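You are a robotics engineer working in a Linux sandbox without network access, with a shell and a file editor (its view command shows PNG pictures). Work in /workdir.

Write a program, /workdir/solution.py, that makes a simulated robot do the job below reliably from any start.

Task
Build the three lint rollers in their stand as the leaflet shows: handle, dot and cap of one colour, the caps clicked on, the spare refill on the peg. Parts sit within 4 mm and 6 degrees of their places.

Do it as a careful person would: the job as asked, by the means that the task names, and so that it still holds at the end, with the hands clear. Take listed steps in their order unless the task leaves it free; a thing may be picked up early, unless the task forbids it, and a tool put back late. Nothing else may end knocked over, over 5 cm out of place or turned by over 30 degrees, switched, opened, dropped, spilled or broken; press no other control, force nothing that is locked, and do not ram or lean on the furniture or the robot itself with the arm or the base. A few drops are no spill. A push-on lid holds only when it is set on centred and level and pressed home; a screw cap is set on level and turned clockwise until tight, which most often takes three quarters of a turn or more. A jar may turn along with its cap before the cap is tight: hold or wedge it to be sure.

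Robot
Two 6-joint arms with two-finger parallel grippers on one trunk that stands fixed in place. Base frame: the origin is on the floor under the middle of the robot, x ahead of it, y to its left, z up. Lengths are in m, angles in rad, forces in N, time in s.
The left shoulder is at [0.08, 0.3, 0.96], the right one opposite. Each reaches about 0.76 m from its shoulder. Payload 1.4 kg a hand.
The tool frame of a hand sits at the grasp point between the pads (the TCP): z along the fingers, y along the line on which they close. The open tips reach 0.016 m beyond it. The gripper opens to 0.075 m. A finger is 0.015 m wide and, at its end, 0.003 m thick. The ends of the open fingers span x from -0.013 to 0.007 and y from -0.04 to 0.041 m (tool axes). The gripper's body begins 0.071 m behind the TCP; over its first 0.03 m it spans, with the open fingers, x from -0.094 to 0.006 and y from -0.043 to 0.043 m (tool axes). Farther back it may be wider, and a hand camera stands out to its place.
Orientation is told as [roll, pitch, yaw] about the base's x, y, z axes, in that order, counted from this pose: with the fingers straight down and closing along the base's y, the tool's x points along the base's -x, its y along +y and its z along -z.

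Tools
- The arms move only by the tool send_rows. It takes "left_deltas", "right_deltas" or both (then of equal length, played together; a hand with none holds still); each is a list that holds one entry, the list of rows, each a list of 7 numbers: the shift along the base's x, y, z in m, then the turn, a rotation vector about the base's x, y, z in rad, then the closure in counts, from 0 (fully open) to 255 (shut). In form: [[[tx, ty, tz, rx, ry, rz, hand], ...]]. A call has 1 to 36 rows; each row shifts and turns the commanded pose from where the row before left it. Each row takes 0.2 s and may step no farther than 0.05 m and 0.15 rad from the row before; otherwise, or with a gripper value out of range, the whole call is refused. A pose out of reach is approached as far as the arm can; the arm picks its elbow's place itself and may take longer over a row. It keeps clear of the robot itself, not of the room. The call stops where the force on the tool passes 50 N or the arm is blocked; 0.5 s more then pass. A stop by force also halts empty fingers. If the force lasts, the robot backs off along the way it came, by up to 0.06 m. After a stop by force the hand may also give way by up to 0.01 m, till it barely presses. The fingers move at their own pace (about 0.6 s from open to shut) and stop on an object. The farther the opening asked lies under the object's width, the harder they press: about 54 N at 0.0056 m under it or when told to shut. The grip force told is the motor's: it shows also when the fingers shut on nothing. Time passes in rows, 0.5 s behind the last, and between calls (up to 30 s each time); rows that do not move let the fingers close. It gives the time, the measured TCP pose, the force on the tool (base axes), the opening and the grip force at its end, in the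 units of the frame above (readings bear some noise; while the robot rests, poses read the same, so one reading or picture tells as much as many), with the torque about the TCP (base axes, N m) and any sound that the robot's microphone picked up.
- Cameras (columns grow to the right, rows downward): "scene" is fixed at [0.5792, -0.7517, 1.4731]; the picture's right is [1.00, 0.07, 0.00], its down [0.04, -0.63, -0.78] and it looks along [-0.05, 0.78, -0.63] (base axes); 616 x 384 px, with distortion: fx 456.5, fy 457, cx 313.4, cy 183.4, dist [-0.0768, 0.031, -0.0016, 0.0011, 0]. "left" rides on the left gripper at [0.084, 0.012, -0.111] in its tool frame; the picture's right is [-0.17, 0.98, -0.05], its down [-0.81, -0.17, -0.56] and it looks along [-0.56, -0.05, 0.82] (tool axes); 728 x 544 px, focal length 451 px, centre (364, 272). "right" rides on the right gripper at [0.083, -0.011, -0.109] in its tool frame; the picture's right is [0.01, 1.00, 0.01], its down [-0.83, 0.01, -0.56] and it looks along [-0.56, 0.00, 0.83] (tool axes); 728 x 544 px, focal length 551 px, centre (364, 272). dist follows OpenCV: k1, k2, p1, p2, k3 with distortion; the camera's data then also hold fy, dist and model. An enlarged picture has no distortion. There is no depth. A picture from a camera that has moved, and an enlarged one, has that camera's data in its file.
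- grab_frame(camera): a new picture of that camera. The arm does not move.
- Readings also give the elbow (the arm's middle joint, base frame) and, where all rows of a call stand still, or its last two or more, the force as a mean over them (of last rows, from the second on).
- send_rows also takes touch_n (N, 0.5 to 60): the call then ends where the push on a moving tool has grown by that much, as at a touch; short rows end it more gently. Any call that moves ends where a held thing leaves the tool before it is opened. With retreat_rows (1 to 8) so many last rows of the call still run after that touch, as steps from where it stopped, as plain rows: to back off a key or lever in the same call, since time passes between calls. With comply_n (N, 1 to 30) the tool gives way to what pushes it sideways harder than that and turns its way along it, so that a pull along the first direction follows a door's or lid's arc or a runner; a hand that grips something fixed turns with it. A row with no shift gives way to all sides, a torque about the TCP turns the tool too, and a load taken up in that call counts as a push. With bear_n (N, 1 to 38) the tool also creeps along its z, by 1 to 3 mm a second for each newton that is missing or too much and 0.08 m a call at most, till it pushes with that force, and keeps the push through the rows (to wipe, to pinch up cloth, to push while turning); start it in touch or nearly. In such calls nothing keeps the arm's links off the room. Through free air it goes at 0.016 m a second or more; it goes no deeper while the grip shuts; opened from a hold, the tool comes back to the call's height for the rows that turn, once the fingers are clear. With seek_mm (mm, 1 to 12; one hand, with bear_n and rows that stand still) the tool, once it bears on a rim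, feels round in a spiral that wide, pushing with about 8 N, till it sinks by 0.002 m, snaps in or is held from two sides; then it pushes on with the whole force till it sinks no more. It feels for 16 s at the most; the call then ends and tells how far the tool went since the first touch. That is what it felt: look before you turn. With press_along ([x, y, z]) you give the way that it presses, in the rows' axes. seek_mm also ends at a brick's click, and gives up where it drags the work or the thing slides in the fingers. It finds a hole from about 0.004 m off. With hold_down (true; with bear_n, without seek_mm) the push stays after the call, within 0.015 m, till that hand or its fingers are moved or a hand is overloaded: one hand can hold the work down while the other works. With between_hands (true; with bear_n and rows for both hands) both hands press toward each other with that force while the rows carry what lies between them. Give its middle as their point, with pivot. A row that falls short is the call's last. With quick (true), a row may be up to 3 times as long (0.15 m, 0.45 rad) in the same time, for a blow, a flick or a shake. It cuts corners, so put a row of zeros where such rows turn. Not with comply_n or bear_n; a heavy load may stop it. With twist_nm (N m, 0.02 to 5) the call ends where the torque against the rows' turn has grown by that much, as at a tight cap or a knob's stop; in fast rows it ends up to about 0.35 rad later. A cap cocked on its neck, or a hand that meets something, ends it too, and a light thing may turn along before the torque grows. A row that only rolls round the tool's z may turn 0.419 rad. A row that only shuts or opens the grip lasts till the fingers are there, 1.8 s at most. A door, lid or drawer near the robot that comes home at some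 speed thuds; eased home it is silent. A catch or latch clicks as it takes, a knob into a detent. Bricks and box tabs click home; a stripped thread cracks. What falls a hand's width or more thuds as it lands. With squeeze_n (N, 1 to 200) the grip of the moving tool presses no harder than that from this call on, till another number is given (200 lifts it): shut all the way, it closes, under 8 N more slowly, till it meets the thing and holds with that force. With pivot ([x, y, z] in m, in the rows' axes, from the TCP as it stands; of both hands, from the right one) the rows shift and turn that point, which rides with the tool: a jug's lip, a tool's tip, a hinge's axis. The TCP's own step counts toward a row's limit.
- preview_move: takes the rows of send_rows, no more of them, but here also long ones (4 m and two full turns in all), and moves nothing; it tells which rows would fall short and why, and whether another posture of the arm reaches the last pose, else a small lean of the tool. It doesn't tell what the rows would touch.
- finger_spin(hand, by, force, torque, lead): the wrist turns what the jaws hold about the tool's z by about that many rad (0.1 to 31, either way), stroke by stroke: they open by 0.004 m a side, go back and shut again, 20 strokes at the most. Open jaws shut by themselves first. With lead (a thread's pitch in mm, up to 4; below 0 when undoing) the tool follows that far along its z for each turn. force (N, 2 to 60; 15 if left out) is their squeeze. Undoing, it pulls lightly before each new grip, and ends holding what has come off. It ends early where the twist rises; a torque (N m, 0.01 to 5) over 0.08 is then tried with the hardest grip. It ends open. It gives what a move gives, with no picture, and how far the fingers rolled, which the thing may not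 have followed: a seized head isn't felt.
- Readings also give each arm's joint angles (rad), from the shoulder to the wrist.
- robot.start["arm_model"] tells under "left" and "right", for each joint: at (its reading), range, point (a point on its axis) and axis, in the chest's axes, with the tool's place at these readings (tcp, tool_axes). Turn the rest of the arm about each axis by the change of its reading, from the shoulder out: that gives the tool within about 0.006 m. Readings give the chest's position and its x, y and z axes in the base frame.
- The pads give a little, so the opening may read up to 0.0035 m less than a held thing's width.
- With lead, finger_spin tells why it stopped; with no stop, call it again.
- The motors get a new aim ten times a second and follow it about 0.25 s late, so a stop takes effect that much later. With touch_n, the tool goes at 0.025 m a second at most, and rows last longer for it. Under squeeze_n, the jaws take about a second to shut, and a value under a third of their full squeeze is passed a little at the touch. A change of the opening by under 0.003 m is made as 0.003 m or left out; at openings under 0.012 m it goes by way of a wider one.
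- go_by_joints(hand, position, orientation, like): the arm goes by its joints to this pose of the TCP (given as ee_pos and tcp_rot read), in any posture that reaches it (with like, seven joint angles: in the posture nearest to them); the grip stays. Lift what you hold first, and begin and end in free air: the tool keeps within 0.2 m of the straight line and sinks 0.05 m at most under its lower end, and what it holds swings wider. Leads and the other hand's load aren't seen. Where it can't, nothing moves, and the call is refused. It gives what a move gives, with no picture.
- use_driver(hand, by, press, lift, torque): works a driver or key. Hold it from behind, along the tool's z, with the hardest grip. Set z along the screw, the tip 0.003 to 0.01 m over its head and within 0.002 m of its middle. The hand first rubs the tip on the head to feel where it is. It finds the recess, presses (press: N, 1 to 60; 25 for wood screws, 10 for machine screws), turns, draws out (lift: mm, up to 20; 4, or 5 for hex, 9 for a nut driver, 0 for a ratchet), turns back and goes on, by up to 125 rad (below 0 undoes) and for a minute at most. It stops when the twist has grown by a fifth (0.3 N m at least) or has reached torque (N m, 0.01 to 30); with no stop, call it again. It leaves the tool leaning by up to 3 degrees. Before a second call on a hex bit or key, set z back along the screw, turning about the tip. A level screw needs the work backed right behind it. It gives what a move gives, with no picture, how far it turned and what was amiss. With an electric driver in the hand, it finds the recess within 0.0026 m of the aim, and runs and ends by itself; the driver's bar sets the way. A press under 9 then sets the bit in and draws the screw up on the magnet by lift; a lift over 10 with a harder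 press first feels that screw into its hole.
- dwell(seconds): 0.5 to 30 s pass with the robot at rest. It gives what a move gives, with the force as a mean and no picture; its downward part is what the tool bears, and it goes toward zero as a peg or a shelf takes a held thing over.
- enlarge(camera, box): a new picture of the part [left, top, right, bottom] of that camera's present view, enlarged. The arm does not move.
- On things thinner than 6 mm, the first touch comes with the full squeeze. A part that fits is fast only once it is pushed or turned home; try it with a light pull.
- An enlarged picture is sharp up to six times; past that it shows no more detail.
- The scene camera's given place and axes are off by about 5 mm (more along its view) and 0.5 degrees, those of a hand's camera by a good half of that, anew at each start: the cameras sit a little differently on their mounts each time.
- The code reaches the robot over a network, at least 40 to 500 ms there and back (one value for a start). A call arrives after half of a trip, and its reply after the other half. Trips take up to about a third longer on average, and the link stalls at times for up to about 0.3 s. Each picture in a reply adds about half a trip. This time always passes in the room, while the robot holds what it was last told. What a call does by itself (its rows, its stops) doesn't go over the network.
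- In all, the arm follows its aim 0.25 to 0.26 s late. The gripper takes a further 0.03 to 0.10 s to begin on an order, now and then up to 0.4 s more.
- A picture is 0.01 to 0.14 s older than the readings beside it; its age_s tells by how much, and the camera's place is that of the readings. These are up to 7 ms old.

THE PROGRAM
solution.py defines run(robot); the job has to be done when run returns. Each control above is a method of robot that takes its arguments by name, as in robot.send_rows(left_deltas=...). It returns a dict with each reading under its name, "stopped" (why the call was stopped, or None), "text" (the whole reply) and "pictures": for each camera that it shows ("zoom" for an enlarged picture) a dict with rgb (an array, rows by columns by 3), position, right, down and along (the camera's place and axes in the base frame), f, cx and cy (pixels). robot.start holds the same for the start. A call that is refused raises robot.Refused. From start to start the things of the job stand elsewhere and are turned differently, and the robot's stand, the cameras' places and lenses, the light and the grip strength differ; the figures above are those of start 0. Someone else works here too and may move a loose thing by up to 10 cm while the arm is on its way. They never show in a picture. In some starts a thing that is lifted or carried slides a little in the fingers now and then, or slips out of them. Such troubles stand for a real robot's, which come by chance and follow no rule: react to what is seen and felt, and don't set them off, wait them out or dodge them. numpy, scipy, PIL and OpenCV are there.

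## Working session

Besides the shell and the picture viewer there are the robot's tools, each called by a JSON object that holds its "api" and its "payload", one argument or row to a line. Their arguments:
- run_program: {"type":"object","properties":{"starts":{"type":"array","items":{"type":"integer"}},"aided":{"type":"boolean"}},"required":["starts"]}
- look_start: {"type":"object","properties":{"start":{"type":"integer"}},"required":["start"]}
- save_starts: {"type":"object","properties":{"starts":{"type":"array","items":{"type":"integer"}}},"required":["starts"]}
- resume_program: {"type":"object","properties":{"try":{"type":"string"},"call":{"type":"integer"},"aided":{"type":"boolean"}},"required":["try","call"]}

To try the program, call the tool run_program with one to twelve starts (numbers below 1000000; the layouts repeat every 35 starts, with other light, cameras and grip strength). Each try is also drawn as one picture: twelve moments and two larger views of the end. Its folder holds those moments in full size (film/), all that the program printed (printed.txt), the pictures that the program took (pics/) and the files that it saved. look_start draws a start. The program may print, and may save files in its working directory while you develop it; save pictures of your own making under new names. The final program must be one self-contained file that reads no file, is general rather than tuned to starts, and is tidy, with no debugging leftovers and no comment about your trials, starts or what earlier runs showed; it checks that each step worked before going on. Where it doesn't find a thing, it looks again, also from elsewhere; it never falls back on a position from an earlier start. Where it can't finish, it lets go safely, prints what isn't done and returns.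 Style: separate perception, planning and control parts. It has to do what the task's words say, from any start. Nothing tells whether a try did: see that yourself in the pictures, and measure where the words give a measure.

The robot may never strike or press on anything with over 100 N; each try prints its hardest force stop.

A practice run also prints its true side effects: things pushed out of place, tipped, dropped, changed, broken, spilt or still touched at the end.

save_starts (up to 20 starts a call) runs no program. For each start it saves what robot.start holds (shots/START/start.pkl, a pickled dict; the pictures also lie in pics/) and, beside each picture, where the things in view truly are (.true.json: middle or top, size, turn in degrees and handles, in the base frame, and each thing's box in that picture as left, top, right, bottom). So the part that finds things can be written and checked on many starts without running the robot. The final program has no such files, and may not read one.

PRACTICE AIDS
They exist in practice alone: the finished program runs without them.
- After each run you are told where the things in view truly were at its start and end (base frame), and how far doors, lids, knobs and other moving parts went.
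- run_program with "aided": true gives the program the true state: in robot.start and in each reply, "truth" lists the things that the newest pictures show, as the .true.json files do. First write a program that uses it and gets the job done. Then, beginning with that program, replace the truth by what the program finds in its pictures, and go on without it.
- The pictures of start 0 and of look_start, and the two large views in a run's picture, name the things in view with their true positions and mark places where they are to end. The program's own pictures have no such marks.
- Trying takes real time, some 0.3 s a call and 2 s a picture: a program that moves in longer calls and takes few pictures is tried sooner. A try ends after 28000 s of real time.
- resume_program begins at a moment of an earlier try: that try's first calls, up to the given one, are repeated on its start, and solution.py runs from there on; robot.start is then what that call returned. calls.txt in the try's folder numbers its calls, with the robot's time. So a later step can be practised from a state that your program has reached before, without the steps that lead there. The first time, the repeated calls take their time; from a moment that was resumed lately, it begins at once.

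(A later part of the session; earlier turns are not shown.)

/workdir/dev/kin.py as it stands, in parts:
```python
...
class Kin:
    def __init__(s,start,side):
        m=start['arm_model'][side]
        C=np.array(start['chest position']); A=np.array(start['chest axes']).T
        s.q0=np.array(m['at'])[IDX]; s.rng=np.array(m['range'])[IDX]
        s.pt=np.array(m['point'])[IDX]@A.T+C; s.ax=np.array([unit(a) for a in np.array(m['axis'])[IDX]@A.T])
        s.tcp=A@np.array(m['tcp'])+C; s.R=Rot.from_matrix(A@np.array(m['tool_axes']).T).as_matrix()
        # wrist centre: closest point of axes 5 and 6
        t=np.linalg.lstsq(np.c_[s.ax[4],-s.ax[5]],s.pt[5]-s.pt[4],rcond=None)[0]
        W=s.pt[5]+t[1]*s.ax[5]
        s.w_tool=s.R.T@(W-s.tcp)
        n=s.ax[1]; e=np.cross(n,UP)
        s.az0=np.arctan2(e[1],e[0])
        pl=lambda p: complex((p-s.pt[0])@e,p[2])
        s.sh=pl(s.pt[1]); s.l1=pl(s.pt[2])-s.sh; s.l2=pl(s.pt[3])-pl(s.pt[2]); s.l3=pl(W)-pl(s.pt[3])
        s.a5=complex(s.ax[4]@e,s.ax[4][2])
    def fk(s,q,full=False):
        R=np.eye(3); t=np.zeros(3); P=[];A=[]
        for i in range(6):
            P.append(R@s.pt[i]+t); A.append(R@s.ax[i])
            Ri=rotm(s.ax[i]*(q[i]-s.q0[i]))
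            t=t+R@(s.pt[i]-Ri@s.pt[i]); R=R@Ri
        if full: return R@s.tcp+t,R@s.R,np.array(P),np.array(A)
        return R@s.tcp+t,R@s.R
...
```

View /tmp/a.png

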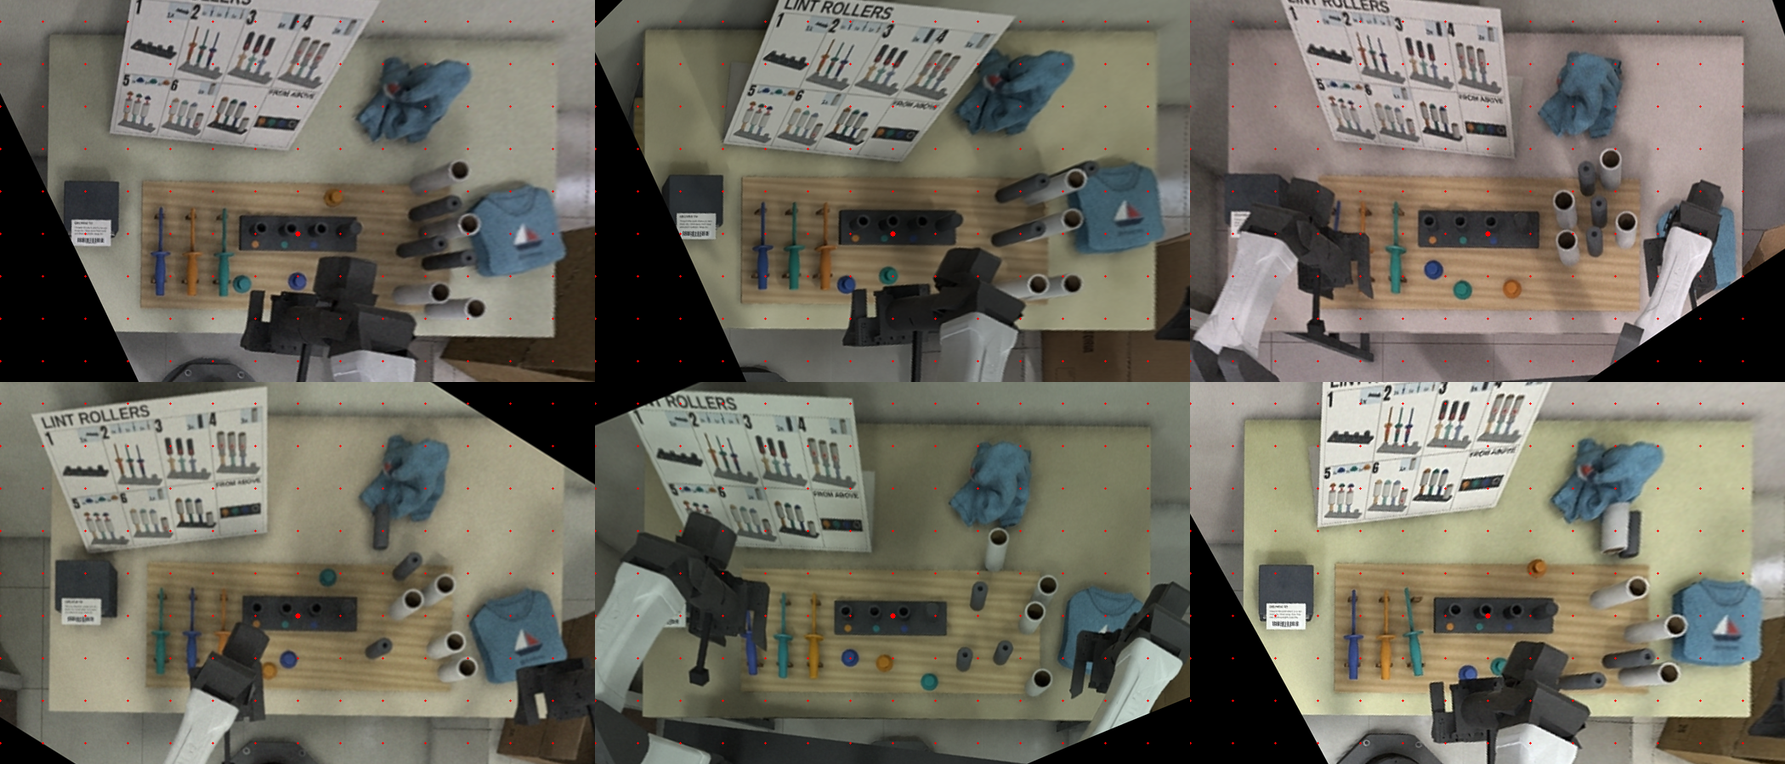

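```bash
cd /workdir && mkdir -p dev/src
cat > dev/src/a_geometry.py <<'EOF'
"""Builds three lint rollers in their stand and puts the spare refill on the peg.

Geometry    poses, the arms' kinematics and the shapes of the kit and the hand.
Perception  fits the shapes' outlines to the pictures. One Kalman filter holds the places of all parts
            together with the errors of the arms and cameras.
Planning    chooses grips, places to regrip, viewpoints and paths that keep clear of everything.
Control     drives the soft joints to true poses and presses with a given force.
Job         takes the leaflet's steps in their order and checks each of them.
"""
import itertools
from dataclasses import dataclass, field

import cv2
import numpy as np
from scipy.sparse.csgraph import dijkstra
from scipy.spatial.transform import Rotation

# ======================================================================================================
# Geometry
# ======================================================================================================

MM = 0.001
DEG = np.pi / 180
X, Y, Z = np.eye(3)
FINGERS_DOWN = np.diag([-1.0, 1.0, -1.0])
SIDES = ("left", "right")
OTHER = {"left": "right", "right": "left"}
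JOINTS = [0, 1, 3, 4, 5, 6]  # the readings list seven joints, of which the third is fixed
FULL_OPENING = 0.075


def length(v):
    return np.linalg.norm(v, axis=-1)


def unit(v):
    v = np.asarray(v, float)
    return v / np.maximum(length(v), 1e-12)[..., None]


def rotation(vector):
    """Rotation matrices of rotation vectors."""
    vector = np.asarray(vector, float)
    angle = length(vector)[..., None, None]
    cross = np.cross(np.eye(3), unit(vector)[..., None, :])
    return np.eye(3) + np.sin(angle) * cross + (1 - np.cos(angle)) * cross @ cross


def pose(position=(0, 0, 0), axes=np.eye(3)):
    position = np.asarray(position, float)
    result = np.zeros(np.broadcast_shapes(position.shape[:-1], axes.shape[:-2]) + (4, 4))
    result[..., :3, :3], result[..., :3, 3], result[..., 3, 3] = axes, position, 1
    return result


def invert(T):
    axes = np.swapaxes(T[..., :3, :3], -1, -2)
    return pose(-(axes @ T[..., :3, 3:])[..., 0], axes)


def transform(T, points):
    return points @ np.swapaxes(T[..., :3, :3], -1, -2) + T[..., None, :3, 3]


def local(T, point):
    return (point - T[:3, 3]) @ T[:3, :3]


def shifted(T, shift):
    return pose(T[..., :3, 3] + shift, T[..., :3, :3])


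def nudged(T, twist):
    """T shifted by twist[:3] and turned about its own origin by twist[3:]."""
    return pose(T[:3, 3] + twist[..., :3], rotation(twist[..., 3:]) @ T[:3, :3])


def twist_between(a, b):
    return np.r_[b[:3, 3] - a[:3, 3], Rotation.from_matrix(b[:3, :3] @ a[:3, :3].T).as_rotvec()]


def aligned(T, axis):
    """T turned the shortest way so that its z lies along the axis."""
    normal = np.cross(T[:3, 2], axis) + 1e-9 * T[:3, 0]
    return nudged(T, np.r_[0, 0, 0, unit(normal) * np.arctan2(length(normal), T[:3, 2] @ axis)])


def angle_between(a, b):
    return np.arccos(np.clip(np.sum(unit(a) * unit(b), axis=-1), -1, 1))


def hand_axes(heading, pitch):
    """Tool axes with the fingers along the heading, pitched below the horizon, closing level."""
    turn = rotation(np.multiply.outer(heading, Z))
    return turn @ rotation(np.multiply.outer(np.subtract(pitch, np.pi / 2), Y)) @ FINGERS_DOWN


END_OVER_END = pose(axes=rotation(np.pi * X))


class Kinematics:
    """One arm as its motors tell it. Joint vectors and poses may be stacked."""

    def __init__(self, start, side):
        model = start["arm_model"][side]
        chest = pose(start["chest position"], np.array(start["chest axes"]).T)
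        self.zero = np.array(model["at"])[JOINTS]
        self.low, self.high = np.array(model["range"])[JOINTS].T
        self.points = transform(chest, np.array(model["point"])[JOINTS])
        self.axes = unit(np.array(model["axis"])[JOINTS] @ chest[:3, :3].T)
        self.tool = chest @ pose(model["tcp"], Rotation.from_matrix(np.array(model["tool_axes"]).T).as_matrix())
        self.wrist = self.points[5] + self.axes[5] * ((self.points[4] - self.points[5]) @ self.axes[5])
        ahead = np.cross(self.axes[1], Z)
        self.heading = np.arctan2(ahead[1], ahead[0])
        in_plane = [complex((p - self.points[0]) @ ahead, p[2]) for p in (*self.points[1:4], self.wrist)]
        self.shoulder, self.bones = in_plane[0], np.diff(in_plane)
        self.straight = self.zero[2] + np.angle(self.bones[1] / self.bones[0])

    def links(self, q):
        """How each link has moved from the model's posture."""
        turns = rotation((q - self.zero)[..., None] * self.axes)
        steps = pose(self.points - (turns @ self.points[..., None])[..., 0], turns)
        return list(itertools.accumulate(np.moveaxis(steps, -3, 0), np.matmul))

    def forward(self, q):
        return self.links(q)[5] @ self.tool

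    def inverse(self, T):
        """Joint angles with the elbow up; NaN where the pose is out of reach."""
        wrist = T[..., :3, :3] @ local(self.tool, self.wrist) + T[..., :3, 3]
        ahead = unit((wrist - self.points[0]) * [1, 1, 0])
        hand = np.exp(1j * np.arctan2(T[..., 2, 2], np.sum(T[..., :3, 2] * ahead, axis=-1)))
        upper, fore, last = abs(self.bones)
        span = np.sum((wrist - self.points[0]) * ahead, axis=-1) + 1j * wrist[..., 2] - last * hand - self.shoulder
        cosine = (upper ** 2 + abs(span) ** 2 - fore ** 2) / (2 * upper * abs(span))
        elbow = upper * np.exp(1j * (np.angle(span) + np.arccos(np.clip(cosine, -1, 1))))
        pitch = [-np.angle(now / before) for now, before in zip((elbow, span - elbow, hand), self.bones)]
        swing = np.arctan2(ahead[..., 1], ahead[..., 0]) - self.heading
        carried = rotation(swing[..., None] * Z) @ rotation(pitch[2][..., None] * self.axes[1])
        rest = np.swapaxes(carried, -1, -2) @ T[..., :3, :3] @ self.tool[:3, :3].T
        yaw_axis, roll_axis = self.axes[4:]
        across = np.cross(yaw_axis, roll_axis)
        yaw = np.arctan2(rest @ roll_axis @ across, rest @ roll_axis @ roll_axis)
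        roll = np.arctan2(rest @ across @ yaw_axis, rest @ yaw_axis @ yaw_axis)
        q = self.zero + np.stack([swing * self.axes[0, 2], pitch[0], pitch[1] - pitch[0], pitch[2] - pitch[1],
                                  yaw, roll], axis=-1)
        return np.where((abs(cosine) < 1)[..., None], q, np.nan)

    def jacobian(self, q, point):
        """Twist of a point on the hand for a unit turn of each joint."""
        links = np.array(self.links(q))
        axes = (links[:, :3, :3] @ self.axes[..., None])[..., 0]
        pivots = transform(links, self.points[:, None])[:, 0]
        return np.r_[np.cross(axes, point - pivots).T, axes.T]

    def gravity(self, q):
        """Rough torques of the arm's own weight on its joints."""
        links = np.array(self.links(q))
        p = self.points
        centres = np.array([p[0], (p[1] + p[2]) / 2, (p[2] + p[3]) / 2, p[4], p[5], (p[5] + self.tool[:3, 3]) / 2])
        centres = transform(links, centres[:, None])[:, 0]
        joints = self.jacobian(q, np.zeros(3))
        rise = joints[2][:, None] + np.cross(joints[3:].T[:, None], centres)[..., 2]
        return -9.81 * np.triu(rise) @ [0, 1.5, 1.0, 0.47, 0.4, 0.7]


class Lathe:
    """A surface turned about z. Its profile (radius, height in mm) runs with the material on its left."""

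    def __init__(self, profile, creases=(), at=(0, 0, 0)):
        self.profile = np.array(profile) * MM
        self.creases = creases  # corners of the profile that show as a line when both their sides are seen
        self.at = np.array(at) * MM
        steps = np.diff(self.profile, axis=0)
        self.lengths = length(steps)
        self.normals = unit(steps[:, ::-1] * [1, -1])

    def contour(self, eye, spacing):
        """Points, tangents and outward normals of the lines that are seen from the eye."""
        eye = eye - self.at
        away = max(np.hypot(*eye[:2]), 1e-6)
        rows = []  # radius, height, angle from the eye's side, normal (radial, axial), whether it runs round
        for (start, end), normal, size in zip(itertools.pairwise(self.profile), self.normals, self.lengths):
            count = int(size / spacing + 0.3)
            cosine = (start[0] - normal[1] * (eye[2] - start[1]) / normal[0]) / away if normal[0] > 0.3 else 1
            if abs(cosine) < 1:
                for k, sign in itertools.product(range(count), (1, -1)):
                    rows.append([[*(start + (end - start) * (k + 0.5) / count), sign * np.arccos(cosine), *normal, 0]])
        for corner, (before, after) in enumerate(itertools.pairwise(self.normals), 1):
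            radius, height = self.profile[corner]
            angles = np.linspace(0, 2 * np.pi, max(8, int(2 * np.pi * radius / spacing)), endpoint=False)
            facing = [n[0] * (away * np.cos(angles) - radius) + n[1] * (eye[2] - height) > 0 for n in (before, after)]
            convex = before[0] * after[1] > before[1] * after[0]
            keep = (facing[0] != facing[1]) & convex | facing[0] & facing[1] & (corner in self.creases)
            ring = np.tile([radius, height, 0, *unit(before + after), 1], (keep.sum(), 1))
            ring[:, 2] = angles[keep]
            rows.append(ring)
        radius, height, angle, radial, axial, runs_round = np.concatenate(rows).T[..., None]
        angle = angle + np.arctan2(eye[1], eye[0])
        out = np.cos(angle) * X + np.sin(angle) * Y
        tangents = np.where(runs_round, np.cross(Z, out), radial * Z - axial * out)
        return self.at + radius * out + height * Z, tangents, radial * out + axial * Z

    def hides(self, eye, points):
        """Whether the surface lies between the eye and each point."""
        rays, eye = points - eye, eye - self.at
        (r0, z0), (r1, z1) = self.profile[:-1].T, self.profile[1:].T
        rise = np.where(z1 == z0, 1e-5, z1 - z0)
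        slope = (r1 - r0) / rise
        radius, growth = r0 + slope * (eye[2] - z0), slope * rays[:, 2:]
        a = np.sum(rays[:, :2] ** 2, axis=1)[:, None] - growth ** 2
        b = (rays[:, :2] @ eye[:2])[:, None] - radius * growth
        square = b * b - a * (eye[:2] @ eye[:2] - radius ** 2)
        t = (np.multiply.outer([1, -1], np.sqrt(abs(square))) - b) / a
        along = (eye[2] + t * rays[:, 2:] - z0) / rise
        return ((square > 0) & (t > 0) & (t < 1) & (along >= 0) & (along <= 1)).any(axis=(0, 2))


class Plate:
    """A plate with rounded edges that lies on z = 0 (sizes in mm)."""

    def __init__(self, size, rounding):
        self.half, self.rounding = np.array(size) * MM / 2, rounding * MM
        self.centre = self.half * Z

    def contour(self, eye, spacing):
        rows = [np.zeros((0, 3, 3))]
        for side, face in itertools.product((X, -X, Y, -Y), (Z, -Z)):
            tangent = np.cross(side, face)
            middle = self.centre + (side + face) * (self.half - self.rounding)
            normal = unit(np.cross(tangent, eye - middle))
            if (normal @ side) * (normal @ face) > 0:
                normal *= np.sign(normal @ side)
                reach = abs(tangent) @ self.half - 2 * self.rounding
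                rows.append([[middle + self.rounding * normal + k * tangent, tangent, normal]
                             for k in np.arange(-reach, reach, 2 * spacing)])
        return np.swapaxes(np.concatenate(rows), 0, 1)

    def hides(self, eye, points):
        normals = np.r_[np.eye(3), -np.eye(3)]
        return crosses_solid(normals, normals @ self.centre + np.tile(self.half - self.rounding / 2, 2), eye, points)


def crosses_solid(normals, offsets, eye, points):
    """Whether the sight lines from the eye to the points pass through a convex solid."""
    slopes = (points - eye) @ normals.T + 1e-12
    t = (offsets - normals @ eye) / slopes
    return np.where(slopes < 0, t, 0).max(axis=1).clip(0) < np.where(slopes > 0, t, 1).min(axis=1).clip(None, 1)


@dataclass
class Shape:
    """A kind of part at its nominal size; the kit's common scale is measured at run time."""
    surfaces: list
    hull: np.ndarray  # upright cylinders that contain it: x, y, bottom, top, radius

    def __post_init__(self):
        self.hull = np.array(self.hull) * MM
        self.top, self.radius = self.hull[:, 3].max(), self.hull[:, 4].max()
        self.reach = np.max(length(self.hull[:, :2]) + np.hypot(self.top, self.hull[:, 4]))


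SOCKETS = np.array([(4.8, 101.0, 0), (4.8, 33.67, 0), (4.8, -33.67, 0)])
DOTS = SOCKETS + (-31.7, 0, 11.2)
PEG = np.array((4.8, -101.0, 0))
PLATE_TOP, SOCKET_TOP, PEG_TOP = 11.2, 40.0, 53.5
FLANGE_TOP = -3.8  # above the handle's middle
CAP_DEPTH = 7.0  # how far the rod goes into the cap
BOARD_THICKNESS = 5.8 * MM

SHAPES = {
    "handle": Shape(
        [Lathe([(0, -100), (7.5, -100), (9.5, -98), (9.5, -70), (10.4, -66), (11.7, -47), (10.8, -29), (8.9, -15),
                (9.3, -7.6), (21, -7.6), (22.2, -6.1), (22.2, FLANGE_TOP), (3.65, FLANGE_TOP), (3.65, 97),
                (1.8, 100), (0, 100)])],
        [(0, 0, -100, -7.6, 11.5), (0, 0, -7.6, FLANGE_TOP, 22.3), (0, 0, FLANGE_TOP, 100, 3.7)]),
    "drum": Shape(
        [Lathe([(4.1, 0), (4.1, -46), (5.8, -48), (15.5, -48), (17.4, -45.5), (17.4, 45.5), (15.5, 48), (5.8, 48),
                (4.1, 46), (4.1, 0)], creases=(2, 7))],
        [(0, 0, -48, 48, 17.4)]),
    "refill": Shape(
        [Lathe([(18.4, 0), (18.4, -48), (22.6, -48), (22.6, 48), (18.4, 48), (18.4, 0)], creases=(1, 4))],
        [(0, 0, -48, 48, 22.6)]),
    "cap": Shape(
        [Lathe([(0, -7.7), (21, -7.7), (21, -5), (12, -4.5), (12, 6.6), (10.6, 7.8), (0, 7.8)])],
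        [(0, 0, -7.7, -4.7, 21), (0, 0, -4.7, 7.7, 12)]),
    "stand": Shape(
        [Plate((80.5, 269, PLATE_TOP), 2)]
        + [Lathe([(0, PLATE_TOP), (14.7, PLATE_TOP), (14.7, SOCKET_TOP), (11.7, SOCKET_TOP), (9.7, SOCKET_TOP - 1.4),
                  (9.7, PLATE_TOP)], creases=(2, 4), at=socket) for socket in SOCKETS]
        + [Lathe([(0, 0), (7.55, 0), (7.55, 0.3), (0, 0.3)], at=dot) for dot in DOTS]
        + [Lathe([(0, PLATE_TOP), (16.9, PLATE_TOP), (16.9, 47), (13.5, PEG_TOP), (0, PEG_TOP)], at=PEG)],
        [(x, y, 0, SOCKET_TOP, 14.7) for x, y, _ in SOCKETS] + [(*PEG[:2], 0, PEG_TOP, 17)]),
}


def finger_balls():
    """Balls (x, y, z, radius) that fill a finger, in tool axes with y counted from its pad."""
    rows = [(14, -5, 2), (9.5, -8, 2), (4.5, -11, 2.5), (-1, -15, 2.8), (-7.5, -19, 3.5), (-15, -23, 5),
            (-25, -28, 7), (-37, -37, 10), (-54, -66, 14)]
    balls = [(x, radius, z, radius) for z, back, radius in rows
             for x in np.linspace(6.5 - radius, back, 2 + int((6.5 - radius - back) / (2.6 * radius)))]
    return np.array(balls + [(-84, 14, -64, 12)]) * MM


FINGER_BALLS = finger_balls()
PALM_BALLS = MM * np.array([(x, y, -80, 19) for x in (-7, -32, -57, -81) for y in (-31, -10, 10, 31)]
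                           + [(-44, 0, z, 33) for z in (-112, -135, -158, -180)] + [(-78, 0, -105, 22)])


def hand_balls(opening, camera):
    """Balls that fill the hand and its camera, in tool axes."""
    finger = FINGER_BALLS + [0, opening / 2, 0, 0]
    housing = camera[:3, 3] - 0.013 * camera[:3, 2]
    bracket = np.linspace([-0.012, 0, housing[2], 0.009], [*housing, 0.009], 7, endpoint=False)
    return np.r_[finger, finger * [1, -1, 1, 1], PALM_BALLS, bracket, [[*housing, 0.021]]]


def arm_balls(kinematics):
    """For some links, the balls that fill them in the model's posture."""
    shoulder, elbow, pitch_joint = kinematics.points[1:4]
    above = unit(np.cross(pitch_joint - elbow, kinematics.axes[1]))
    motor = kinematics.wrist + 0.058 * unit(kinematics.points[4] - kinematics.wrist)
    return {1: np.linspace([*shoulder, 0.05], [*elbow, 0.05], 5)[2:],
            2: np.linspace([*(elbow + 0.055 * above), 0.045], [*pitch_joint, 0.047], 6),
            3: np.array([[*motor, 0.05]])}


def move_balls(T, balls):
    centres = transform(T, balls[..., :3])
    return np.concatenate([centres, np.broadcast_to(balls[..., 3:], centres.shape[:-1] + (1,))], axis=-1)


def hand_hides(eye, points, opening, margin):
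    """Whether the fingers or the palm lie between the eye and the points (all in tool axes)."""
    palm = np.r_[np.eye(3), -np.eye(3)], np.array([0.008, 0.045, -0.062, 0.095, 0.045, 0.1]) + margin
    hidden = crosses_solid(*palm, eye, points)
    normals = np.array([X, Z, -Z, (-0.76, 0, 0.65), -Y, (0, 0.955, 0.297)])
    offsets = np.array([0.006, 0.016, 0.071, 0.0145, -opening / 2, 0.955 * opening / 2 + 0.0076]) + margin
    for mirror in (1, -1):
        hidden |= crosses_solid(normals * [1, mirror, 1], offsets, eye, points)
    return hidden
EOF
cat > dev/build.py <<'EOF'
import glob,sys
def source(): return '\n\n'.join(open(f).read() for f in sorted(glob.glob('/workdir/dev/src/*.py')))
if __name__=='__main__':
    s=source(); open('/workdir/dev/sol.py','w').write(s)
    if len(sys.argv)>1:
        if sys.argv[1]!='final': s+='\n\n'+open('/workdir/dev/'+sys.argv[1]).read()
        open('/workdir/solution.py','w').write(s)
EOF
python3 --version; python3 dev/build.py; cd dev; python3 - <<'EOF'
from sol import *
import pickle,time
from kin import Kin
st=pickle.load(open('/workdir/shots/0/start.pkl','rb'))
for side in SIDES:
    k=Kinematics(st,side); q=k.zero+np.random.uniform(-.8,.8,(1000,6))
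    t=time.time(); T=k.forward(q); q2=k.inverse(T); print(np.nanmax(abs(q2-q),0),time.time()-t,k.straight)
    print(Kin(st,side).fk(q[0])[0],T[0,:3,3],k.gravity(q[0]), k.inverse(T[0]))
print(len(FINGER_BALLS),len(hand_balls(.05,np.eye(4))))
EOF
```

```text
Python 3.13.15
[3.14122384 0.2819616  0.07856764 2.93527365 1.23779323 3.14326372] 0.003728151321411133 0.24008701468869642
[0.40070364 0.10250889 1.22103004] [0.40070364 0.10250889 1.22103004] [ 0.00000000e+00  6.28501634e+00  5.16179605e+00  1.56393513e+00
 -9.86491884e-02  4.00314782e-04] [0.60149548 0.13123613 0.88746818 1.21346617 1.79580768 0.16780843]
[3.14403643 0.43266674 0.08816364 3.65410191 1.60542217 3.14320543] 0.0030517578125 0.23971085036097084
[ 0.03477467 -0.29495794  1.02501878] [ 0.03477467 -0.29495794  1.02501878] [ 0.          1.72353883  2.66995568 -1.75150485  0.0083381  -0.0572182 ] [-0.24934956 -0.11026043  2.4508221   1.91469242  1.47907596 -0.38964458]
32 93
```

```bash
cd /workdir && ls dev dev/src runs shots
```

```text
dev:
__pycache__
an1.py
an2.py
an3.py
ba.pkl
build.py
cam.py
exp.py
kin.py
mont.py
mot.py
sol.py
src
truth.py
vis0.py

dev/src:
a_geometry.py

runs:
002_start0
003_start0
004_start0
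004_start3
004_start5
005_start0
007_start0
007_start3
008_start0
009_start0

shots:
0
1
10
11
12
13
14
15
16
17
18
19
2
3
35
37
4
44
5
52
6
7
70
8
9
```

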